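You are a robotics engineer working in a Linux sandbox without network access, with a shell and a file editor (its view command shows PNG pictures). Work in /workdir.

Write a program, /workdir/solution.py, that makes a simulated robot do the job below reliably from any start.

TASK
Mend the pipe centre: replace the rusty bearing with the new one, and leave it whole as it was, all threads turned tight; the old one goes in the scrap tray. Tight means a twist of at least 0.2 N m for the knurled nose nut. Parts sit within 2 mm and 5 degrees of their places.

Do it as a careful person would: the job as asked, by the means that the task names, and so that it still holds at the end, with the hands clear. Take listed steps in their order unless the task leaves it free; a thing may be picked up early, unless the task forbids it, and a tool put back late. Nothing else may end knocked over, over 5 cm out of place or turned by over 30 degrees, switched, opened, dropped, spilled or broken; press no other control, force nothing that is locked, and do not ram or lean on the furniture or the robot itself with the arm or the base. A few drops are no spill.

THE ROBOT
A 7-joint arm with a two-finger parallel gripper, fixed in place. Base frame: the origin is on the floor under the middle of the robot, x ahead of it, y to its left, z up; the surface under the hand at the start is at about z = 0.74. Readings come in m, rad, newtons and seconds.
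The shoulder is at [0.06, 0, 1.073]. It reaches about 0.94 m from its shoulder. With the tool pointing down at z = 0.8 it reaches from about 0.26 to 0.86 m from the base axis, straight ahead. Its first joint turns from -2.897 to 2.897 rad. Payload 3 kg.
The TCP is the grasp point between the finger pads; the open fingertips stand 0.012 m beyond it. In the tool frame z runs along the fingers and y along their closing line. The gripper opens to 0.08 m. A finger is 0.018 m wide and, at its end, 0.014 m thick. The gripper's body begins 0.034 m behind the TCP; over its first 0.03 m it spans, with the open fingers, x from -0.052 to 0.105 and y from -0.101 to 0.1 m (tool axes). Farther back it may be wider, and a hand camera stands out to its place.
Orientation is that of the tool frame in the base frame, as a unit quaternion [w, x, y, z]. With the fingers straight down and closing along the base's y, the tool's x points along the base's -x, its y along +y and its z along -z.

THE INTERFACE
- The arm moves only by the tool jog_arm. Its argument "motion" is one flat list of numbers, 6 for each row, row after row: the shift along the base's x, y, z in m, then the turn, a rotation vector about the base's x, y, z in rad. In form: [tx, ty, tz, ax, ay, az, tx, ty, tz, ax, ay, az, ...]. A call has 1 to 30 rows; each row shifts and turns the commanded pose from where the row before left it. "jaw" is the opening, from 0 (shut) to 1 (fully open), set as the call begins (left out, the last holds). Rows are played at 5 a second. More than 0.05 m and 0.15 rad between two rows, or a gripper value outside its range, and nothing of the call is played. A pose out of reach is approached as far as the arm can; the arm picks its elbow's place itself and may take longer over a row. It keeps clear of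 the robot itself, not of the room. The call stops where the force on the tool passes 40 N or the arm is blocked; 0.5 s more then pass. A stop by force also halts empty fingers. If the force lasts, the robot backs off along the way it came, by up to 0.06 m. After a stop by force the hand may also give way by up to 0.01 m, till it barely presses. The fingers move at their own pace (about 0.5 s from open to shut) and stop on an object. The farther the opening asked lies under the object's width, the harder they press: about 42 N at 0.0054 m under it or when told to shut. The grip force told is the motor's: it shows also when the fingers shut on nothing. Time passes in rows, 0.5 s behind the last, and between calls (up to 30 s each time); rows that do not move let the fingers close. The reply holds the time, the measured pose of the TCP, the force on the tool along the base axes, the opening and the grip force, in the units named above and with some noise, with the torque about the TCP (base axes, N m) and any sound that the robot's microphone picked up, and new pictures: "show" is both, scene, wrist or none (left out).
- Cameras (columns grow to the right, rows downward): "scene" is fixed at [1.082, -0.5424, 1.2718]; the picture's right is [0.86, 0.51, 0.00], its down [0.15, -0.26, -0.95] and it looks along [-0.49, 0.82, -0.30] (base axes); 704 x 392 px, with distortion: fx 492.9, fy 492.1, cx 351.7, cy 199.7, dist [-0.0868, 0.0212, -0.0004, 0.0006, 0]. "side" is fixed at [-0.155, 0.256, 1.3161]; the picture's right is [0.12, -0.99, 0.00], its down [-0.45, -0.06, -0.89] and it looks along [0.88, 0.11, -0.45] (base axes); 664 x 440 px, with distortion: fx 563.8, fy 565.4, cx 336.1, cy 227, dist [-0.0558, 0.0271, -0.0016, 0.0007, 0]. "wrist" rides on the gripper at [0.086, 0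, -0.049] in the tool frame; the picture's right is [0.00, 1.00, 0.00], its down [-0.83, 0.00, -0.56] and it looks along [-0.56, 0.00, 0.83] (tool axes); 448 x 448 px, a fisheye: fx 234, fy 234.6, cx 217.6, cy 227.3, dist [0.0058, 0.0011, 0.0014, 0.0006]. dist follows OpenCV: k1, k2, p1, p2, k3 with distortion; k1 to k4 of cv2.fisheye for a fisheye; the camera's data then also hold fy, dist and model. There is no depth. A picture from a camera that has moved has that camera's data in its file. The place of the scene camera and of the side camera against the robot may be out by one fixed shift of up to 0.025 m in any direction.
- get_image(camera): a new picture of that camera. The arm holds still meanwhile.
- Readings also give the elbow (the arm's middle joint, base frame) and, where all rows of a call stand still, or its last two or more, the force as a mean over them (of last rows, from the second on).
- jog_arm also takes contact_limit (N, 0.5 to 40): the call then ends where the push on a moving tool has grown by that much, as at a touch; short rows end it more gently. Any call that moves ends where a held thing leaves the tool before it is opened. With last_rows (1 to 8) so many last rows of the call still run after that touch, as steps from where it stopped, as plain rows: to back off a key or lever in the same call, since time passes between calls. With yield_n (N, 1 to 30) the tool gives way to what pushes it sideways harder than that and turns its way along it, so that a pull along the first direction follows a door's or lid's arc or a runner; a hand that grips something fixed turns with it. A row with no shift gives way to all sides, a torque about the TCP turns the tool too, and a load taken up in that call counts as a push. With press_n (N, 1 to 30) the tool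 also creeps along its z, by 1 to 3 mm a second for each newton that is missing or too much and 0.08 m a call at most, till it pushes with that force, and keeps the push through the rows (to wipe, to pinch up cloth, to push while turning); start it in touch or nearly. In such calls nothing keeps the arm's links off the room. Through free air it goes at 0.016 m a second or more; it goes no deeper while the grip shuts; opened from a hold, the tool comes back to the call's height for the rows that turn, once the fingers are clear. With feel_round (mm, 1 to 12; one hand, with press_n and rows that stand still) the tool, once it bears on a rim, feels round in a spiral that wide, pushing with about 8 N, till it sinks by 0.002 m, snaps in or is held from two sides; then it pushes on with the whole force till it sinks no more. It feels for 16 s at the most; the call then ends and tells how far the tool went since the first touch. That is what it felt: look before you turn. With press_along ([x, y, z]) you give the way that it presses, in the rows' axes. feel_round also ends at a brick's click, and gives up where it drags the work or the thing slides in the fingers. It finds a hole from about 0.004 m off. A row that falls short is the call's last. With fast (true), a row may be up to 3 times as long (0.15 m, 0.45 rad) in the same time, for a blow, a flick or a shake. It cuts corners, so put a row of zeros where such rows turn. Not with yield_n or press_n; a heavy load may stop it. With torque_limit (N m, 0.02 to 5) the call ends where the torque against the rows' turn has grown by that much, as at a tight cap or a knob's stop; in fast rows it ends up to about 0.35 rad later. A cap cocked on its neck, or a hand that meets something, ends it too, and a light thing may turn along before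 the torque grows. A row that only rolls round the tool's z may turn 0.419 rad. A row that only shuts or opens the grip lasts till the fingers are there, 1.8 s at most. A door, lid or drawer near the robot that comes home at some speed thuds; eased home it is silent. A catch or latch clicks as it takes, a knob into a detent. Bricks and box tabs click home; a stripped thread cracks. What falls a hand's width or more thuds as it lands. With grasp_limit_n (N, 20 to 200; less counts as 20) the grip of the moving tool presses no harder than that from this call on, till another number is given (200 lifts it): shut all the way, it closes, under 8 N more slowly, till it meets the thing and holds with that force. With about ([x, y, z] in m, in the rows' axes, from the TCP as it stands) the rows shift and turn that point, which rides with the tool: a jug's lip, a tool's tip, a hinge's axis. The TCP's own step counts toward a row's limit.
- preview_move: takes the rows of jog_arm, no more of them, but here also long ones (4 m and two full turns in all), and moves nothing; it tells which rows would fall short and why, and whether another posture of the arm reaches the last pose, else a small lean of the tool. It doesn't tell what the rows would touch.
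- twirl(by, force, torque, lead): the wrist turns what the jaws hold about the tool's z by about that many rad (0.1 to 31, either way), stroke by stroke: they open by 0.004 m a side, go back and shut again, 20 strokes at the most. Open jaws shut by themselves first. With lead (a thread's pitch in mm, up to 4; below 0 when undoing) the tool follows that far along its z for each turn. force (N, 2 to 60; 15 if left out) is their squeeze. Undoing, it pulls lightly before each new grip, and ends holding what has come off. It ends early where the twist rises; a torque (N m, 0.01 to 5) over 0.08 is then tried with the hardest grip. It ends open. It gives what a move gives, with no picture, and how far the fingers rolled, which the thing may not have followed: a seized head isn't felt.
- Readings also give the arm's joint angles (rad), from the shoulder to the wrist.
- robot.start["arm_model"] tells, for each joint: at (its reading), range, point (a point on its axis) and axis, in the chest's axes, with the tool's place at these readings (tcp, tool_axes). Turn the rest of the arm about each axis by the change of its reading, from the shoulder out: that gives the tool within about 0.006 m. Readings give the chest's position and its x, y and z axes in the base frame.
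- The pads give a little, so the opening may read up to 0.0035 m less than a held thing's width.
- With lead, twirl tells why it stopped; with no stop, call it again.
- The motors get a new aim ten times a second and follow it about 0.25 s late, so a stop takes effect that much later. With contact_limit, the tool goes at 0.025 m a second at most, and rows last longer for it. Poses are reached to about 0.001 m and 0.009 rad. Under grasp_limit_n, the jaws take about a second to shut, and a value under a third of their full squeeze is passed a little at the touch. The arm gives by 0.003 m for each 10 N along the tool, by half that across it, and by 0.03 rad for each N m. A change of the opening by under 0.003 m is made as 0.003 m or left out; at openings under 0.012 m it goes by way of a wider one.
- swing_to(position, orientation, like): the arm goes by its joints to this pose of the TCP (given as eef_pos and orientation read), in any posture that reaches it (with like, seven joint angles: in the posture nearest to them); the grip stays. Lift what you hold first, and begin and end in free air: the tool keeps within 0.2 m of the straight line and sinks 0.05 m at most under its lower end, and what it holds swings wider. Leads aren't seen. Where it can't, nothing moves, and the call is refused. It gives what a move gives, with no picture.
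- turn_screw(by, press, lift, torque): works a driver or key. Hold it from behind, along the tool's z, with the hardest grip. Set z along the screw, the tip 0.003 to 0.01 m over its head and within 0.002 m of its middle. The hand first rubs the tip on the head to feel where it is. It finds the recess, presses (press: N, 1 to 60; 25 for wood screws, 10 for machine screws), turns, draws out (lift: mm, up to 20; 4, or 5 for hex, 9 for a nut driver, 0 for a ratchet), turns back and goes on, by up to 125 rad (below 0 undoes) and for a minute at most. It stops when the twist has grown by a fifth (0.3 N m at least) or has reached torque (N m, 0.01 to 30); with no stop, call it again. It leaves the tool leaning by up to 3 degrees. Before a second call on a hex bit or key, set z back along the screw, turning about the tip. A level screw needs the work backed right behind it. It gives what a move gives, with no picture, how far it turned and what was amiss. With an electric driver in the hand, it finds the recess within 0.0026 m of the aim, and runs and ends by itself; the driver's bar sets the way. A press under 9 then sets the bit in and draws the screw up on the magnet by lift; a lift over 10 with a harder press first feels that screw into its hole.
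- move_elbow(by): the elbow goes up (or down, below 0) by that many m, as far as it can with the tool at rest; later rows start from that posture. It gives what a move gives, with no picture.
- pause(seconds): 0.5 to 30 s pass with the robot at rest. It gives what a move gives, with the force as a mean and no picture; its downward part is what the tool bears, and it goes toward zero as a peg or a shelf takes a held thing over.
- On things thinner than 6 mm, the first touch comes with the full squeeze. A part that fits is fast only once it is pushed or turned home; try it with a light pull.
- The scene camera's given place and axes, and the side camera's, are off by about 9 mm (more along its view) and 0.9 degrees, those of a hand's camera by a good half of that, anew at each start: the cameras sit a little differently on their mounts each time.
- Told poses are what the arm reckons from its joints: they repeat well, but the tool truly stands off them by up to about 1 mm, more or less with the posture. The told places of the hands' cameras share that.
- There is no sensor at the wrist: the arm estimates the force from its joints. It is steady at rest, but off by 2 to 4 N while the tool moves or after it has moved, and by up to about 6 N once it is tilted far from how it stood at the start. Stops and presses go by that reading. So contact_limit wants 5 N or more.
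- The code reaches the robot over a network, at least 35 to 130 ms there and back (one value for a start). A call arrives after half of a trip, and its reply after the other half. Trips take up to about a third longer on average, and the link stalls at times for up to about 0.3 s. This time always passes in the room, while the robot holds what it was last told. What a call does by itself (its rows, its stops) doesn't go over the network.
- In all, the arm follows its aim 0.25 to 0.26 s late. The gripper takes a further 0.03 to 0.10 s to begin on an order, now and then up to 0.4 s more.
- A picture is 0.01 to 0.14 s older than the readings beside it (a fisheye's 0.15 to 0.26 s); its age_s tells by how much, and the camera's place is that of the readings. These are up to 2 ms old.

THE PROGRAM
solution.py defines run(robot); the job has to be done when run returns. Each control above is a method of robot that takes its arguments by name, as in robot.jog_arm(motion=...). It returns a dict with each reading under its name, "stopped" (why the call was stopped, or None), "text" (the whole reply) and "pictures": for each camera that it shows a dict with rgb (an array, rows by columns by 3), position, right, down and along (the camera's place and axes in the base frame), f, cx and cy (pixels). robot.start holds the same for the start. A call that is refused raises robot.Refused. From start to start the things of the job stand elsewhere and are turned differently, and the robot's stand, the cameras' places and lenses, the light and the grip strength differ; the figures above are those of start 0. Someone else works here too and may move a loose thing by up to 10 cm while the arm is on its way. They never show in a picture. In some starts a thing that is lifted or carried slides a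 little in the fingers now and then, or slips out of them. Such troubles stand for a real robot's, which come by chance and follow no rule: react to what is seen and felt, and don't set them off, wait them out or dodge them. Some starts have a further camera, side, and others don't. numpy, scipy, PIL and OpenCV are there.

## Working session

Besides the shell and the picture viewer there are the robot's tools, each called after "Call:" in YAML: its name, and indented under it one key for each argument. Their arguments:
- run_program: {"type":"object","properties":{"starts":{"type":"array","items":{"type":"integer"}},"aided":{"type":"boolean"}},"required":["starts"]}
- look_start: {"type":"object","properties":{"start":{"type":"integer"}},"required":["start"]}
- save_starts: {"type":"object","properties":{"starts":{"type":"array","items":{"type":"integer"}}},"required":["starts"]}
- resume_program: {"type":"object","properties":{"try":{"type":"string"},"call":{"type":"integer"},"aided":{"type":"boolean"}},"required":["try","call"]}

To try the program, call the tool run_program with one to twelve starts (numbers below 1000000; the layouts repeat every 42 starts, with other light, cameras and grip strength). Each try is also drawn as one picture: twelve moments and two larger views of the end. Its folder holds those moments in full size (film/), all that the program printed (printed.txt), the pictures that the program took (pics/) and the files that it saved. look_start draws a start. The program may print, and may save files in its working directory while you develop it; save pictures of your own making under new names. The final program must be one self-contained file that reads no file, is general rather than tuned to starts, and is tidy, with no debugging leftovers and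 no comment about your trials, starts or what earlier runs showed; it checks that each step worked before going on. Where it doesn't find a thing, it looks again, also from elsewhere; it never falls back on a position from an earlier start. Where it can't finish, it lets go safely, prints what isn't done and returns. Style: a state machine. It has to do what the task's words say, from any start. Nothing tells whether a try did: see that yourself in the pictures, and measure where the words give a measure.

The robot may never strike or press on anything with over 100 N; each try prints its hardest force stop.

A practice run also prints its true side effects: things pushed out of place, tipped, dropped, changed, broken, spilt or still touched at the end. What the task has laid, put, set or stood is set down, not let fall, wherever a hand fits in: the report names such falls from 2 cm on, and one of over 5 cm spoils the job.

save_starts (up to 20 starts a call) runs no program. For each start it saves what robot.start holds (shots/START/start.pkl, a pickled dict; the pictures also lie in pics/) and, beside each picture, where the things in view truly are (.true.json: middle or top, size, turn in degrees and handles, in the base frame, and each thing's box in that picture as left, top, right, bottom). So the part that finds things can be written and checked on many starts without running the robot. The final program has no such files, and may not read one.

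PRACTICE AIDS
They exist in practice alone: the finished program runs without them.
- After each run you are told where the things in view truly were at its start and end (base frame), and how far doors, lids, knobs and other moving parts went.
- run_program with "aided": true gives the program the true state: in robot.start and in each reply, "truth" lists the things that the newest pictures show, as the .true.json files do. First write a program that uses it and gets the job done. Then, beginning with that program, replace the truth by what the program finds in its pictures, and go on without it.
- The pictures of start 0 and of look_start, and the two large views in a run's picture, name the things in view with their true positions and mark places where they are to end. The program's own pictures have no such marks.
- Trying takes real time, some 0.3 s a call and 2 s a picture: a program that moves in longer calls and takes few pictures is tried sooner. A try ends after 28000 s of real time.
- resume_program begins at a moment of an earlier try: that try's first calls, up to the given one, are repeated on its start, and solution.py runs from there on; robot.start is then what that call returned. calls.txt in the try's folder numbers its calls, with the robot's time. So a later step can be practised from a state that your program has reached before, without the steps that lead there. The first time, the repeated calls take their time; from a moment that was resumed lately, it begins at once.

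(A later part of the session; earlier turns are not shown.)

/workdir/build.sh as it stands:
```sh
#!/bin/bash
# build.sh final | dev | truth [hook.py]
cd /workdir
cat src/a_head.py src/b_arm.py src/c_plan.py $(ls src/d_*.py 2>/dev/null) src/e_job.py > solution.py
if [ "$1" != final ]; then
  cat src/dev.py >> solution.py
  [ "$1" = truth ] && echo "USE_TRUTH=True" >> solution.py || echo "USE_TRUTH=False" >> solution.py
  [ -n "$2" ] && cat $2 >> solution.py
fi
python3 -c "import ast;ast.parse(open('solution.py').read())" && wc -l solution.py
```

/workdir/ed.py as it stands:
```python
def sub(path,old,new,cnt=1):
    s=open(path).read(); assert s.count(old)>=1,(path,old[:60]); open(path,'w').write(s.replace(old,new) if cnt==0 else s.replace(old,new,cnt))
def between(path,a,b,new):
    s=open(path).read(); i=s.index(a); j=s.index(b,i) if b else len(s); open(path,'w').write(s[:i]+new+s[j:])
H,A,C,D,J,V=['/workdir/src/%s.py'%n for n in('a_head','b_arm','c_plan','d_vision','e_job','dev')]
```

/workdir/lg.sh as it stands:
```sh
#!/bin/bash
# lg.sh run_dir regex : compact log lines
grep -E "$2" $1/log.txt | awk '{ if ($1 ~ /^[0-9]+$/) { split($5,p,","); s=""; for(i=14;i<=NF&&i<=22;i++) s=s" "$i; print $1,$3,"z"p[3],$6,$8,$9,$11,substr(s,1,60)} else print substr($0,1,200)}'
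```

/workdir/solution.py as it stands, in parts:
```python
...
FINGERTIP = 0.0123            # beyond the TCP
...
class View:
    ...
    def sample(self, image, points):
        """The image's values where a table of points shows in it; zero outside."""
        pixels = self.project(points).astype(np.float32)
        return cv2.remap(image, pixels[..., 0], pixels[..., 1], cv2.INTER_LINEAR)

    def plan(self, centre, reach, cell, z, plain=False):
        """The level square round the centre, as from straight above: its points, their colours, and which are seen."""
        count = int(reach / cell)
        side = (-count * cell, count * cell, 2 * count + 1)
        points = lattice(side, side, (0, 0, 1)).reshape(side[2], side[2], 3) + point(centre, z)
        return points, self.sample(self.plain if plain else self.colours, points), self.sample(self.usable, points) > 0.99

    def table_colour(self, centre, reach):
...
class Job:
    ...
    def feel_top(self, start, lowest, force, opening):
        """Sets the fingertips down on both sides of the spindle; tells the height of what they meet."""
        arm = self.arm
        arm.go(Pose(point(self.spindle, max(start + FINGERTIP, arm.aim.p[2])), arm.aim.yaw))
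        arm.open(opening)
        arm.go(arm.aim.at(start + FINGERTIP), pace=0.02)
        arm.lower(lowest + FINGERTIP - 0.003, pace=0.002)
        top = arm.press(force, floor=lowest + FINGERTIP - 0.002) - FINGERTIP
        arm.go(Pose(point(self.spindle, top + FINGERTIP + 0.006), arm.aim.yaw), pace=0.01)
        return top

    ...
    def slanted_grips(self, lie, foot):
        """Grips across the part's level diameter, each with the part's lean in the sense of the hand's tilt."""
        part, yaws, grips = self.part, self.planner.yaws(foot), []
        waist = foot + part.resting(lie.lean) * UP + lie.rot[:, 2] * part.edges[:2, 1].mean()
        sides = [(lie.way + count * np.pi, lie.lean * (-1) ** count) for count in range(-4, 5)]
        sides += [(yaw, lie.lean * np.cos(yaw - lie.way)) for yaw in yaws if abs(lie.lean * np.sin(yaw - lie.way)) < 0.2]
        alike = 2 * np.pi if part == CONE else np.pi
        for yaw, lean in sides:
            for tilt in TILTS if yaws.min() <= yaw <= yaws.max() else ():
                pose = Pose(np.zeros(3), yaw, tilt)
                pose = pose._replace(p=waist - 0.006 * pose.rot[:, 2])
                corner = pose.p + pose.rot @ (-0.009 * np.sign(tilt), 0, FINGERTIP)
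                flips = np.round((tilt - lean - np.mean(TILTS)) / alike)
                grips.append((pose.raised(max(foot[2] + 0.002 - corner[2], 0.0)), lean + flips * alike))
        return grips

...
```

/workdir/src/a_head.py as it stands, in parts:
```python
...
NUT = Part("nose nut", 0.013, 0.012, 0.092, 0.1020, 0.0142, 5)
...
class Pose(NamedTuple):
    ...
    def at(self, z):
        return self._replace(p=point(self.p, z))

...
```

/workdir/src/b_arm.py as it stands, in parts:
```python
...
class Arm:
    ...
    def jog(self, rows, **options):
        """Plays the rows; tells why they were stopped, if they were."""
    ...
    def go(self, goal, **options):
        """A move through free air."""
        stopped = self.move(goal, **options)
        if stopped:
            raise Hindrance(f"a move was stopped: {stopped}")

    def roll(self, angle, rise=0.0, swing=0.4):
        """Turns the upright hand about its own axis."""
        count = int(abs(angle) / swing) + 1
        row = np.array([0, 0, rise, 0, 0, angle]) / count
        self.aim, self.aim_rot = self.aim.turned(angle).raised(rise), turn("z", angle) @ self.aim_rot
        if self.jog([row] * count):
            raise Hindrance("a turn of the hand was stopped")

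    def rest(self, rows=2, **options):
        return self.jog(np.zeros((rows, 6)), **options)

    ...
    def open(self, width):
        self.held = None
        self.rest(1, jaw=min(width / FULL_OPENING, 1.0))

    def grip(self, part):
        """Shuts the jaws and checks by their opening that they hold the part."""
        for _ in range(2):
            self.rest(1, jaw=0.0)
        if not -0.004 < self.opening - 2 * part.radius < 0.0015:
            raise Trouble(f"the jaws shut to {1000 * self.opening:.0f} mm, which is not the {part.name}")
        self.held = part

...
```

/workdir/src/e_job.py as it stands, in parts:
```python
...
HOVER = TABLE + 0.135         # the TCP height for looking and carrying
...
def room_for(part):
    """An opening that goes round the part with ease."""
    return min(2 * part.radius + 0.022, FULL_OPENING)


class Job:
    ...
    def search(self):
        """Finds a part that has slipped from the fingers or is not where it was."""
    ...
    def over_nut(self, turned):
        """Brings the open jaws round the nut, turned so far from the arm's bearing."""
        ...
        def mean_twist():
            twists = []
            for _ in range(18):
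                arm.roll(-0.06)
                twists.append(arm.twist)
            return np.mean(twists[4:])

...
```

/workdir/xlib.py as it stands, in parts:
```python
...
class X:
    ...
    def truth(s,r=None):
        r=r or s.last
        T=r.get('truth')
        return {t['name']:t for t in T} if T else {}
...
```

Call:
run_program:
  starts: [127,135,141,146,148,149,150,153,155,156,157,158]
  aided: true

```text
start 127: the program ran to its end; ended at 900 s after 606 calls; force stops 0; side effects: none; picture: runs/022_start127/film.png
truly, at the start (base frame, m): new bearing middle [0.439, 0.795, 0.746], turned -98.0 degrees; centre cone middle [0.488, 0.488, 0.802], turned -45.0 degrees; retaining collar middle [0.488, 0.488, 0.828], turned -45.0 degrees; knurled nose nut middle [0.488, 0.488, 0.838], turned -45.0 degrees; centre scrap top [0.663, 0.34, 0.744], turned -6.0 degrees; leaflet middle [0.706, 0.589, 0.873], turned -47.0 degrees
truly, at the end (base frame, m): new bearing middle [0.488, 0.488, 0.79], turned -112.0 degrees; centre cone middle [0.488, 0.488, 0.802], turned -73.0 degrees; retaining collar middle [0.488, 0.488, 0.828], turned -94.0 degrees; knurled nose nut middle [0.488, 0.488, 0.838], turned -116.0 degrees; rusty bearing middle [0.664, 0.343, 0.75], turned -94.0 degrees; centre scrap top [0.663, 0.34, 0.744], turned -6.0 degrees; leaflet middle [0.706, 0.589, 0.873], turned -47.0 degrees; scrap tray middle [0.663, 0.34, 0.752], turned -6.0 degrees
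#193 park, spacer: it slipped out of the fingers
#388 fetch, cone: the jaws shut to 0 mm, which is not the cone
#604 The nose nut holds against 0.28 N m.
#606 Done: the pipe centre is mended.

start 135: the program ran to its end; ended at 816 s after 615 calls; force stops 0; side effects: none; picture: runs/022_start135/film.png
truly, at the start (base frame, m): new bearing middle [0.59, 0.302, 0.746], turned -47.0 degrees; centre cone middle [0.64, 0.0, 0.802], turned -90.0 degrees; retaining collar middle [0.64, 0.0, 0.828], turned -90.0 degrees; knurled nose nut middle [0.64, 0.0, 0.838], turned -90.0 degrees; centre scrap top [0.544, -0.286, 0.744], turned -69.0 degrees
truly, at the end (base frame, m): new bearing middle [0.64, 0.0, 0.79], turned -47.0 degrees; centre cone middle [0.64, 0.0, 0.802], turned -134.0 degrees; retaining collar middle [0.64, 0.0, 0.828], turned -111.0 degrees; knurled nose nut middle [0.64, 0.0, 0.838], turned 110.0 degrees; rusty bearing middle [0.542, -0.286, 0.75], turned 164.0 degrees; centre scrap top [0.544, -0.286, 0.744], turned -69.0 degrees; leaflet middle [0.845, -0.108, 0.873], turned -84.0 degrees; scrap tray middle [0.544, -0.286, 0.752], turned -69.0 degrees
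#546 tighten, nose nut: it turns under 0.16 N m
#613 The nose nut holds against 0.22 N m.
#615 Done: the pipe centre is mended.

start 141: the program ran to its end; ended at 758 s after 548 calls; force stops 0; side effects: none; picture: runs/022_start141/film.png
truly, at the start (base frame, m): new bearing middle [0.498, 0.395, 0.746], turned 135.0 degrees; centre cone middle [0.559, 0.488, 0.802], turned -45.0 degrees; retaining collar middle [0.559, 0.488, 0.828], turned -45.0 degrees; knurled nose nut middle [0.559, 0.488, 0.838], turned -45.0 degrees; centre scrap top [0.747, 0.309, 0.744], turned -22.0 degrees
truly, at the end (base frame, m): new bearing middle [0.559, 0.488, 0.79], turned 138.0 degrees; centre cone middle [0.559, 0.488, 0.802], turned -45.0 degrees; retaining collar middle [0.559, 0.488, 0.828], turned -62.0 degrees; knurled nose nut middle [0.559, 0.488, 0.838], turned 175.0 degrees; rusty bearing middle [0.748, 0.314, 0.75], turned -125.0 degrees; centre scrap top [0.747, 0.309, 0.744], turned -22.0 degrees; scrap tray middle [0.747, 0.309, 0.752], turned -22.0 degrees; leaflet middle [0.875, 0.619, 0.873], turned -40.0 degrees
#546 The nose nut holds against 0.26 N m.
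#548 Done: the pipe centre is mended.

start 146: the program ran to its end; ended at 955 s after 695 calls; force stops 0; side effects: none; picture: runs/022_start146/film.png
truly, at the start (base frame, m): new bearing middle [0.364, 0.685, 0.746], turned -8.0 degrees; centre cone middle [0.488, 0.559, 0.802], turned -45.0 degrees; retaining collar middle [0.488, 0.559, 0.828], turned -45.0 degrees; knurled nose nut middle [0.488, 0.559, 0.838], turned -45.0 degrees; centre scrap top [0.712, 0.257, 0.744], turned -10.0 degrees
truly, at the end (base frame, m): new bearing middle [0.488, 0.558, 0.79], turned -6.0 degrees; centre cone middle [0.488, 0.558, 0.802], turned -16.0 degrees; retaining collar middle [0.489, 0.558, 0.828], turned -66.0 degrees; knurled nose nut middle [0.488, 0.559, 0.838], turned -17.0 degrees; rusty bearing middle [0.714, 0.259, 0.75], turned -61.0 degrees; centre scrap top [0.712, 0.257, 0.744], turned -10.0 degrees; leaflet middle [0.711, 0.689, 0.873], turned -31.0 degrees; scrap tray middle [0.712, 0.257, 0.752], turned -10.0 degrees
#197 park, spacer: it slipped out of the fingers
#329 fetch, small bearing: it slipped out of the fingers
#405 fetch, cone: it slipped out of the fingers
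#627 tighten, nose nut: it turns under 0.17 N m
#693 The nose nut holds against 0.36 N m.
#695 Done: the pipe centre is mended.

start 148: the program ran to its end; ended at 824 s after 588 calls; force stops 0; side effects: none; picture: runs/022_start148/film.png
truly, at the start (base frame, m): new bearing middle [0.684, 0.192, 0.746], turned -49.0 degrees; centre cone middle [0.64, 0.05, 0.802], turned -90.0 degrees; retaining collar middle [0.64, 0.05, 0.828], turned -90.0 degrees; knurled nose nut middle [0.64, 0.05, 0.838], turned -90.0 degrees; centre scrap top [0.726, -0.26, 0.744], turned -78.0 degrees; scrap tray middle [0.726, -0.26, 0.752], turned -78.0 degrees
truly, at the end (base frame, m): new bearing middle [0.64, 0.05, 0.79], turned -47.0 degrees; centre cone middle [0.64, 0.05, 0.802], turned -90.0 degrees; retaining collar middle [0.641, 0.05, 0.828], turned -110.0 degrees; knurled nose nut middle [0.64, 0.05, 0.838], turned 34.0 degrees; rusty bearing middle [0.732, -0.255, 0.75], turned -144.0 degrees; centre scrap top [0.726, -0.26, 0.744], turned -78.0 degrees; leaflet middle [0.953, -0.061, 0.873], turned -98.0 degrees; scrap tray middle [0.726, -0.26, 0.752], turned -78.0 degrees
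#427 fit, nose nut: it slipped out of the fingers
#586 The nose nut holds against 0.37 N m.
#588 Done: the pipe centre is mended.

start 149: the program ran to its end; ended at 933 s after 661 calls; force stops 1, the hardest at 40 N; side effects: none; picture: runs/022_start149/film.png
truly, at the start (base frame, m): new bearing middle [0.372, 0.503, 0.746], turned 103.0 degrees; centre cone middle [0.523, 0.452, 0.802], turned -45.0 degrees; retaining collar middle [0.523, 0.452, 0.828], turned -45.0 degrees; knurled nose nut middle [0.523, 0.452, 0.838], turned -45.0 degrees; centre scrap top [0.665, 0.244, 0.744], turned -55.0 degrees; scrap tray middle [0.665, 0.244, 0.752], turned -55.0 degrees
truly, at the end (base frame, m): new bearing middle [0.523, 0.453, 0.79], turned 98.0 degrees; centre cone middle [0.524, 0.453, 0.802], turned -59.0 degrees; retaining collar middle [0.524, 0.452, 0.828], turned -48.0 degrees; knurled nose nut middle [0.523, 0.452, 0.838], turned -55.0 degrees; rusty bearing middle [0.665, 0.242, 0.75], turned -52.0 degrees; centre scrap top [0.665, 0.244, 0.744], turned -55.0 degrees; leaflet middle [0.736, 0.513, 0.873], turned -49.0 degrees; scrap tray middle [0.665, 0.244, 0.752], turned -55.0 degrees
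#239 fetch, new bearing: it slipped out of the fingers
#272 fetch, new bearing: it slipped out of the fingers
#303 fetch, new bearing: it slipped out of the fingers
#362 seat, new bearing: a move was stopped: stopped in row 3: the force on the tool passed its limit at 40 N (the readings are from after the stop); the co
#659 The nose nut holds against 0.30 N m.
#661 Done: the pipe centre is mended.

start 150: the program ran to its end; ended at 747 s after 551 calls; force stops 0; side effects: none; picture: runs/022_start150/film.png
truly, at the start (base frame, m): new bearing middle [0.193, 0.518, 0.746], turned 165.0 degrees; centre cone middle [0.453, 0.523, 0.802], turned -45.0 degrees; retaining collar middle [0.453, 0.523, 0.828], turned -45.0 degrees; knurled nose nut middle [0.453, 0.523, 0.838], turned -45.0 degrees; centre scrap top [0.704, 0.363, 0.744], turned -38.0 degrees
truly, at the end (base frame, m): new bearing middle [0.453, 0.524, 0.79], turned 158.0 degrees; centre cone middle [0.453, 0.524, 0.802], turned -29.0 degrees; retaining collar middle [0.453, 0.523, 0.828], turned -47.0 degrees; knurled nose nut middle [0.453, 0.523, 0.838], turned 111.0 degrees; rusty bearing middle [0.698, 0.365, 0.75], turned -158.0 degrees; centre scrap top [0.704, 0.363, 0.744], turned -38.0 degrees; leaflet middle [0.575, 0.781, 0.873], turned -43.0 degrees; scrap tray middle [0.704, 0.363, 0.752], turned -38.0 degrees
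#549 The nose nut holds against 0.41 N m.
#551 Done: the pipe centre is mended.

start 153: the program ran to its end; ended at 870 s after 603 calls; force stops 0; side effects: none; picture: runs/022_start153/film.png
truly, at the start (base frame, m): new bearing middle [0.471, 0.657, 0.746], turned -120.0 degrees; centre cone middle [0.559, 0.558, 0.802], turned -45.0 degrees; retaining collar middle [0.559, 0.558, 0.828], turned -45.0 degrees; knurled nose nut middle [0.559, 0.558, 0.838], turned -45.0 degrees; centre scrap top [0.684, 0.316, 0.744], turned -30.0 degrees; scrap tray middle [0.684, 0.316, 0.752], turned -30.0 degrees
truly, at the end (base frame, m): new bearing middle [0.558, 0.559, 0.79], turned -115.0 degrees; centre cone middle [0.559, 0.558, 0.802], turned -109.0 degrees; retaining collar middle [0.559, 0.558, 0.828], turned -93.0 degrees; knurled nose nut middle [0.559, 0.558, 0.838], turned 72.0 degrees; rusty bearing middle [0.686, 0.321, 0.75], turned -126.0 degrees; centre scrap top [0.684, 0.316, 0.744], turned -30.0 degrees; leaflet middle [0.755, 0.635, 0.873], turned -45.0 degrees; scrap tray middle [0.684, 0.316, 0.752], turned -30.0 degrees
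#446 fetch, nose nut: it slipped out of the fingers
#601 The nose nut holds against 0.23 N m.
#603 Done: the pipe centre is mended.

start 155: the program ran to its end; ended at 913 s after 697 calls; force stops 0; side effects: none; picture: runs/022_start155/film.png
truly, at the start (base frame, m): new bearing middle [0.375, 0.589, 0.746], turned 173.0 degrees; centre cone middle [0.523, 0.523, 0.802], turned -45.0 degrees; retaining collar middle [0.523, 0.523, 0.828], turned -45.0 degrees; knurled nose nut middle [0.523, 0.523, 0.838], turned -45.0 degrees; centre scrap top [0.587, 0.306, 0.744], turned -29.0 degrees; scrap tray middle [0.587, 0.306, 0.752], turned -29.0 degrees
truly, at the end (base frame, m): new bearing middle [0.524, 0.523, 0.79], turned 174.0 degrees; centre cone middle [0.524, 0.523, 0.802], turned -91.0 degrees; retaining collar middle [0.523, 0.523, 0.828], turned -137.0 degrees; knurled nose nut middle [0.523, 0.523, 0.838], turned 103.0 degrees; rusty bearing middle [0.589, 0.311, 0.75], turned -78.0 degrees; centre scrap top [0.587, 0.306, 0.744], turned -29.0 degrees; leaflet middle [0.649, 0.765, 0.873], turned -31.0 degrees; scrap tray middle [0.587, 0.306, 0.752], turned -29.0 degrees
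#386 fetch, collar: the jaws shut to 0 mm, which is not the collar
#563 tighten, nose nut: it turns under 0.20 N m
#629 tighten, nose nut: it turns under 0.20 N m
#695 The nose nut holds against 0.32 N m.
#697 Done: the pipe centre is mended.

start 156: the program ran to its end; ended at 883 s after 656 calls; force stops 0; side effects: none; picture: runs/022_start156/film.png
truly, at the start (base frame, m): new bearing middle [0.521, 0.451, 0.746], turned -151.0 degrees; centre cone middle [0.64, 0.45, 0.802], turned -90.0 degrees; retaining collar middle [0.64, 0.45, 0.828], turned -90.0 degrees; knurled nose nut middle [0.64, 0.45, 0.838], turned -90.0 degrees; centre scrap top [0.768, 0.186, 0.744], turned -115.0 degrees
truly, at the end (base frame, m): new bearing middle [0.64, 0.45, 0.79], turned -157.0 degrees; centre cone middle [0.64, 0.45, 0.802], turned -90.0 degrees; retaining collar middle [0.64, 0.45, 0.828], turned -93.0 degrees; knurled nose nut middle [0.64, 0.45, 0.838], turned 132.0 degrees; rusty bearing middle [0.771, 0.185, 0.75], turned -97.0 degrees; centre scrap top [0.768, 0.186, 0.744], turned -115.0 degrees; leaflet middle [0.905, 0.507, 0.873], turned -94.0 degrees; scrap tray middle [0.768, 0.186, 0.752], turned -115.0 degrees
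#290 fetch, spacer: it slipped out of the fingers
#588 tighten, nose nut: it turns under 0.19 N m
#654 The nose nut holds against 0.28 N m.
#656 Done: the pipe centre is mended.

start 157: the program ran to its end; ended at 863 s after 608 calls; force stops 1, the hardest at 40 N; side effects: none; picture: runs/022_start157/film.png
truly, at the start (base frame, m): new bearing middle [0.498, 0.612, 0.746], turned -174.0 degrees; centre cone middle [0.453, 0.523, 0.802], turned -45.0 degrees; retaining collar middle [0.453, 0.523, 0.828], turned -45.0 degrees; knurled nose nut middle [0.453, 0.523, 0.838], turned -45.0 degrees; centre scrap top [0.699, 0.473, 0.744], turned -50.0 degrees
truly, at the end (base frame, m): new bearing middle [0.452, 0.523, 0.79], turned -176.0 degrees; centre cone middle [0.453, 0.523, 0.802], turned -9.0 degrees; retaining collar middle [0.453, 0.522, 0.828], turned -48.0 degrees; knurled nose nut middle [0.453, 0.523, 0.838], turned 140.0 degrees; rusty bearing middle [0.703, 0.481, 0.75], turned 44.0 degrees; centre scrap top [0.699, 0.473, 0.744], turned -50.0 degrees; leaflet middle [0.574, 0.794, 0.873], turned -36.0 degrees; scrap tray middle [0.699, 0.473, 0.752], turned -50.0 degrees
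#371 fetch, cone: the jaws shut to 0 mm, which is not the cone
#606 The nose nut holds against 0.31 N m.
#608 Done: the pipe centre is mended.

start 158: the program ran to its end; ended at 802 s after 597 calls; force stops 0; side effects: none; picture: runs/022_start158/film.png
truly, at the start (base frame, m): new bearing middle [0.242, 0.556, 0.746], turned 53.0 degrees; centre cone middle [0.488, 0.488, 0.802], turned -45.0 degrees; retaining collar middle [0.488, 0.488, 0.828], turned -45.0 degrees; knurled nose nut middle [0.488, 0.488, 0.838], turned -45.0 degrees; centre scrap top [0.657, 0.338, 0.744], turned -75.0 degrees
truly, at the end (base frame, m): new bearing middle [0.488, 0.488, 0.79], turned 59.0 degrees; centre cone middle [0.488, 0.488, 0.802], turned -48.0 degrees; retaining collar middle [0.488, 0.487, 0.828], turned -64.0 degrees; knurled nose nut middle [0.488, 0.488, 0.838], turned -161.0 degrees; rusty bearing middle [0.653, 0.344, 0.75], turned -19.0 degrees; centre scrap top [0.657, 0.338, 0.744], turned -75.0 degrees; leaflet middle [0.734, 0.582, 0.873], turned -40.0 degrees; scrap tray middle [0.657, 0.338, 0.752], turned -75.0 degrees
#300 fetch, spacer: the jaws shut to 0 mm, which is not the spacer
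#595 The nose nut holds against 0.24 N m.
#597 Done: the pipe centre is mended.
```

```bash
cd /workdir; ./lg.sh runs/022_start149 '^3(4[6-9]|5[0-9]|6[0-9]|7[0-6]) ' | cut -c1-120; grep "passed its limit" runs/022_start157/log.txt | cut -c1-110
```

```text
346 attempt.fit.press[new] z0.8120 e1.9,1.8,8.5 t0.002 F-1,-1,17.8 w38.8 
347 attempt.fit.relax[new] z0.8119 e0.0,0.0,-0.1 t0.004 F-1,-1,2.3 w38.8 
348 attempt.fit.open.rest[new] z0.8119 e0.0,0.0,-0.1 t0.004 F-1,-0,1.5 w61.9  {'jaw': 0.775}
349 attempt.seat.feel_top[new] z0.8259 e0.1,0.3,0.3 t0.003 F-1,-1,-2.4 w61.9 
350 attempt.seat.feel_top.open.rest[new] z0.8258 e0.2,0.4,0.2 t0.004 F-1,-1,-2.4 w22.0  {'jaw': 0.27499999999999997}
351 attempt.seat.feel_top[new] z0.8258 e0.2,0.4,0.2 t0.003 F-1,-1,-2.4 w22.0 
352 attempt.seat.feel_top.lower[new] z0.8200 e0.8,0.3,15.3 t0.004 F-1,-0,0.0 w22.0  {'contact_limit': 8} stopped in row 
353 attempt.seat.feel_top.lower[new] z0.8200 e1.1,0.5,15.3 t0.004 F-0,-0,0.3 w22.0  {'contact_limit': 8} stopped in row 
354 attempt.seat.feel_top.press[new] z0.8200 e1.1,0.6,4.0 t0.003 F-1,-2,7.8 w22.0 
355 attempt.seat.feel_top.press[new] z0.8199 e1.3,1.1,7.9 t0.002 F-2,-2,15.1 w22.0 
356 attempt.seat.feel_top.press[new] z0.8169 e1.6,1.5,8.9 t0.002 F0,-1,17.2 w22.0 
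357 attempt.seat.feel_top.press[new] z0.8129 e1.2,1.8,8.9 t0.002 F-0,-1,17.0 w22.0 
358 attempt.seat.feel_top.press[new] z0.8092 e1.3,1.8,9.2 t-0.001 F-1,0,16.5 w22.0 
359 attempt.seat.feel_top.press[new] z0.8082 e1.6,1.8,12.2 t0.001 F-2,-2,23.4 w22.0 
360 attempt.seat.feel_top.press[new] z0.8082 e1.9,2.1,16.2 t0.001 F-4,-2,31.6 w22.0 
361 attempt.seat.feel_top.press[new] z0.8082 e2.7,2.6,16.8 t-0.000 F-2,-1,32.8 w22.0 
362 attempt.seat.feel_top[new] z0.8082 e0.7,0.5,-6.0 t0.001 F-1,-0,0.3 w22.0  stopped in row 3: the force on the tool
363 attempt.back_off.open.rest[new] z0.8081 e-0.1,0.0,-0.1 t0.001 F-1,-0,-0.2 w61.9  {'jaw': 0.775}
364 attempt.back_off[new] z0.8855 e-0.2,0.7,0.5 t0.001 F-1,-1,0.5 w61.9 
365 attempt.seat.feel_top[new] z0.8851 e-0.0,0.5,0.1 t0.001 F-1,1,0.9 w61.9 
366 attempt.seat.feel_top.open.rest[new] z0.8849 e-0.1,0.5,-0.1 t0.005 F-1,0,0.1 w22.0  {'jaw': 0.27499999999999997}
367 attempt.seat.feel_top[new] z0.8253 e-0.1,0.1,-0.3 t0.005 F-0,-1,2.2 w22.0 
368 attempt.seat.feel_top.lower[new] z0.8081 e0.2,0.1,3.4 t0.004 F-2,-1,7.5 w22.0  {'contact_limit': 8}
369 attempt.seat.feel_top.press[new] z0.8081 e0.6,0.4,7.4 t0.004 F-2,-3,15.7 w22.0 
370 attempt.seat.feel_top.press[new] z0.8081 e1.1,1.0,11.4 t0.004 F-4,-5,23.9 w22.4 
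371 attempt.seat.feel_top.press[new] z0.8081 e1.9,1.9,15.2 t0.000 F-3,-4,30.6 w22.4 
372 attempt.seat.feel_top.press[new] z0.8081 e2.4,2.7,16.2 t0.000 F-2,-1,31.6 w22.0 
373 attempt.seat.feel_top[new] z0.8139 e0.2,0.0,-0.2 t0.001 F-2,-1,0.3 w22.0 
374 attempt.seat[new] z0.8751 e-0.4,-0.5,0.1 t0.001 F-1,0,-1.1 w22.0 
375 attempt.fetch.open.rest[spacer] z0.8751 e-0.4,-0.3,0.1 t0.001 F-1,0,-0.8 w79.8  {'jaw': 1.0}
376 attempt.fetch.look_at.travel[spacer] z0.8744 e0.4,-0.5,-0.6 t-0.002 F0,-0,0.6 w79.8 
311 t476 attempt.seat.feel_top.lower[spacer] n5 p0.4520,0.5235,0.8203 e-0.5,0.1,3.5 y3.286(+0.002) t-0.004 F-2
```

```bash
cd /workdir && cat > tw2.py <<'EOF'
import re,glob,numpy as np
A=[];G=[]
for run in sorted(glob.glob('runs/02[012]_*')+glob.glob('runs/01[78]_*')):
    R=[l for l in open(run+'/log.txt') if 'tighten.mean_twist.roll' in l]
    for k in range(len(R)//36):
        r=R[36*k:36*k+36]
        A.append([[float(re.search(r' T(\S+)',l)[1]),float(re.search(r'\(([-+.\d]+)\)',l)[1])/.03] for l in r]); G.append(float(re.search(r' g(\d+)',r[-1])[1]))
A=np.array(A); np.set_printoptions(precision=2,suppress=True,linewidth=200); print(len(A))
D=A[:,18:]-A[:,:18]
print('T diff by step',D[...,0].mean(0)); print('lag diff by step',D[...,1].mean(0))
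T=D[:,4:,0].mean(1); L=D[:,4:,1].mean(1); print('T %.3f+-%.3f lag %.3f+-%.3f corr %.2f corr(T,g) %.2f corr(L,g) %.2f'%(T.mean(),T.std(),L.mean(),L.std(),np.corrcoef(T,L)[0,1],np.corrcoef(T,G)[0,1],np.corrcoef(L,G)[0,1]))
for w in (1,.85,.75,.5): x=w*T+(1-w)*L; print(w,'%.3f+-%.3f min %.2f'%(x.mean(),x.std(),x.min()))
for n,X in (('Tidle',A[:,4:18,0]),('Tgrip',A[:,22:,0]),('Lidle',A[:,4:18,1]),('Lgrip',A[:,22:,1])):
    Y=X-X.mean(1,keepdims=True); print(n,'mean %.2f between %.3f within %.3f ac1 %.2f'%(X.mean(),X.mean(1).std(),Y.std(),(Y[:,1:]*Y[:,:-1]).mean()/Y.var()))
EOF
python3 tw2.py
```

```text
58
T diff by step [0.26 0.27 0.3  0.26 0.24 0.24 0.24 0.23 0.24 0.25 0.27 0.24 0.23 0.23 0.24 0.26 0.26 0.28]
lag diff by step [0.3  0.32 0.29 0.31 0.32 0.28 0.3  0.28 0.32 0.3  0.3  0.28 0.27 0.29 0.3  0.32 0.33 0.32]
T 0.246+-0.046 lag 0.301+-0.100 corr 0.10 corr(T,g) -0.03 corr(L,g) -0.11
1 0.246+-0.046 min 0.12
0.85 0.255+-0.043 min 0.14
0.75 0.260+-0.045 min 0.14
0.5 0.274+-0.057 min 0.16
Tidle mean 0.03 between 0.077 within 0.069 ac1 0.22
Tgrip mean 0.27 between 0.077 within 0.107 ac1 0.34
Lidle mean -0.24 between 0.078 within 0.084 ac1 -0.17
Lgrip mean 0.06 between 0.092 within 0.106 ac1 0.25
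```

```bash
cd /workdir && cat > hook5.py <<'EOF'
def DEV_HOOK(job,tap):
    # practice: what limits the twist on the nut? nut's true turn, slip torque against grip, breakaway on undoing
    arm=job.arm
    def yaw():
        arm.go(arm.aim.at(HOVER+.02)); arm.rest(1,show='both'); t=tap.truth['knurled nose nut']; return t['yaw'],t['centre'][2]
    def series(step,n):
        T=[]
        for _ in range(n): arm.roll(step); T.append(arm.reading['wrist_torque'][2])
        return np.array(T)
    def test():
        job.part=NUT; print('yaw',yaw())
        job.over_nut(1.6); idle=series(-.05,24)[4:].mean()
        job.over_nut(0.4); back=series(.02,24)[4:].mean()
        job.over_nut(0.4); arm.grip(NUT); T=series(.02,16)-back; arm.open(room_for(NUT)); print('undo original',np.round(T,2).tolist(),yaw())
        for lim in (20,30,200,200):
            job.over_nut(1.6); arm.jog(np.zeros((1,6)),grasp_limit_n=lim); arm.grip(NUT); arm.rest(3); g=arm.reading['finger_force']; T=series(-.05,24)-idle; arm.open(room_for(NUT))
            print('limit',lim,'g %.0f'%g,'T %.2f'%T[10:].mean(),yaw())
        job.over_nut(0.4); arm.grip(NUT); T=series(.02,16)-back; arm.open(room_for(NUT)); print('undo mine',np.round(T,2).tolist(),yaw())
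        return None
    job.chart=test
EOF
./build.sh dev hook5.py
```

```text
1635 solution.py
```

Call:
run_program:
  starts: [58,96]
  aided: true

```text
start 58: the program ran to its end; ended at 271 s after 281 calls; force stops 0; side effects: none; picture: runs/023_start58/film.png
truly, at the start (base frame, m): new bearing middle [0.425, 0.675, 0.746], turned -120.0 degrees; centre cone middle [0.559, 0.488, 0.802], turned -45.0 degrees; retaining collar middle [0.559, 0.488, 0.828], turned -45.0 degrees; knurled nose nut middle [0.559, 0.488, 0.838], turned -45.0 degrees; centre scrap top [0.85, 0.311, 0.744], turned -7.0 degrees
truly, at the end (base frame, m): new bearing middle [0.425, 0.675, 0.746], turned -120.0 degrees; centre cone middle [0.559, 0.488, 0.802], turned -45.0 degrees; retaining collar middle [0.559, 0.488, 0.828], turned -52.0 degrees; knurled nose nut middle [0.559, 0.488, 0.838], turned -59.0 degrees; centre scrap top [0.85, 0.311, 0.744], turned -7.0 degrees; leaflet middle [0.702, 0.713, 0.873], turned -55.0 degrees; scrap tray middle [0.85, 0.311, 0.752], turned -7.0 degrees
#43 yaw (-45.0, 0.838)
#121 undo original [0.03, 0.0, -0.06, 0.02, 0.0, 0.07, 0.05, 0.11, 0.03, 0.0, 0.07, 0.11, 0.16, 0.15, 0.17, 0.19] (-27.0, 0.838)
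#155 limit 20 g 17 T 0.10 (-49.0, 0.838)
#189 limit 30 g 28 T 0.22 (-53.0, 0.838)
#223 limit 200 g 37 T 0.33 (-58.0, 0.838)
#257 limit 200 g 37 T 0.10 (-62.0, 0.838)
#281 undo mine [-0.3, -0.3, -0.28, -0.27, -0.41, -0.26, -0.26, -0.26, -0.28, -0.16, -0.27, -0.19, -0.11, -0.08, -0.17, -0.18] (-59.0, 0.838)
#281 Not done: the rusty bearing is not in the scrap tray; the new bearing is not in its place

start 96: the program ran to its end; ended at 256 s after 278 calls; force stops 0; side effects: none; picture: runs/023_start96/film.png
truly, at the start (base frame, m): new bearing middle [0.237, 0.82, 0.746], turned 52.0 degrees; centre cone middle [0.417, 0.559, 0.802], turned -45.0 degrees; retaining collar middle [0.417, 0.559, 0.828], turned -45.0 degrees; knurled nose nut middle [0.417, 0.559, 0.838], turned -45.0 degrees; centre scrap top [0.554, 0.355, 0.744], turned -10.0 degrees
truly, at the end (base frame, m): new bearing middle [0.237, 0.82, 0.746], turned 52.0 degrees; centre cone middle [0.417, 0.559, 0.802], turned -45.0 degrees; retaining collar middle [0.417, 0.559, 0.828], turned -51.0 degrees; knurled nose nut middle [0.417, 0.559, 0.838], turned -59.0 degrees; centre scrap top [0.554, 0.355, 0.744], turned -10.0 degrees; leaflet middle [0.558, 0.791, 0.873], turned -50.0 degrees; scrap tray middle [0.554, 0.355, 0.752], turned -10.0 degrees
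#40 yaw (-45.0, 0.838)
#118 undo original [-0.08, -0.1, -0.08, -0.16, -0.1, -0.05, -0.04, -0.11, -0.06, -0.02, 0.02, 0.01, 0.14, -0.03, -0.01, -0.14] (-27.0, 0.838)
#152 limit 20 g 19 T 0.12 (-46.0, 0.838)
#186 limit 30 g 30 T 0.22 (-52.0, 0.838)
#220 limit 200 g 52 T 0.30 (-58.0, 0.838)
#254 limit 200 g 52 T 0.21 (-62.0, 0.838)
#278 undo mine [-0.14, -0.03, -0.06, -0.14, -0.2, -0.18, -0.27, -0.3, -0.42, -0.38, -0.34, -0.44, -0.13, -0.25, -0.19, -0.16] (-59.0, 0.838)
#278 Not done: the rusty bearing is not in the scrap tray; the new bearing is not in its place
```

```bash
cd /workdir && cat > e4.py <<'EOF'
from ed import *
sub(J,"top + FINGERTIP + 0.006), arm.aim.yaw), pace=0.01)","top + FINGERTIP + 0.006), arm.aim.yaw), pace=0.005)")
EOF
python3 e4.py
./build.sh final; awk 'length>120{print FILENAME":"FNR": "length}' src/[a-e]_*.py; python3 -m pyflakes solution.py 2>&1 | head; python3 -m pycodestyle --max-line-length=120 solution.py 2>&1 | head -20
python3 - <<'EOF'
import ast,re
s=open('/workdir/solution.py').read(); t=ast.parse(s)
names=set()
for n in ast.walk(t):
    if isinstance(n,(ast.FunctionDef,ast.ClassDef)): names.add(n.name)
    if isinstance(n,ast.Assign):
        for x in ast.walk(n):
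            if isinstance(x,ast.Name) and isinstance(x.ctx,ast.Store): names.add(x.id)
            if isinstance(x,ast.Attribute) and isinstance(x.ctx,ast.Store): names.add(x.attr)
print('used once:',[n for n in names if len(re.findall(r'\b'+n+r'\b',s))<2])
L=s.split('\n')
for i,l in enumerate(L):
    if l.startswith('# -----'): print(i,[x=='' for x in L[i-3:i]],[x=='' for x in L[i+1:i+4]],l[-30:])
print(re.findall(r'(?i)truth|start \d+|debug|open\(.*\.(?:txt|pkl|png)',s))
EOF
```

```text
1554 solution.py
src/d_vision.py:125: 122
src/e_job.py:611: 121
python3.13: No module named pyflakes
python3.13: No module named pycodestyle
used once: []
15 [False, False, True] [True, False, False] ork (metres, newtons, radians)
61 [False, False, True] [True, False, False] -------------------- the robot
129 [False, True, True] [True, True, False] --------------- moving the arm
276 [False, True, True] [True, True, False] ------ keeping clear of things
435 [False, True, True] [True, False, False] ----------------------- seeing
800 [False, True, True] [True, False, False] ---------------------- the job
[]
```

```bash
cd /workdir && cat > e5.py <<'EOF'
from ed import *
sub(D,'''        return points, self.sample(self.plain if plain else self.colours, points), self.sample(self.usable, points) > 0.99
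''','''        colours = self.sample(self.plain if plain else self.colours, points)
        return points, colours, self.sample(self.usable, points) > 0.99
''')
sub(J,'''        sides += [(yaw, lie.lean * np.cos(yaw - lie.way)) for yaw in yaws if abs(lie.lean * np.sin(yaw - lie.way)) < 0.2]
''','''        sides += [(yaw, lie.lean * np.cos(yaw - lie.way)) for yaw in yaws
                  if abs(lie.lean * np.sin(yaw - lie.way)) < 0.2]
''')
EOF
python3 e5.py; ./build.sh final; awk 'length>120{print FNR": "length}' solution.py; python3 -c "import solution; print('imports')"; rm -rf __pycache__; cp -r src src_bak5; md5sum solution.py
```

```text
1556 solution.py
imports
23d99692e1e6e0f2d191cfbcc1ca10c5  solution.py
```

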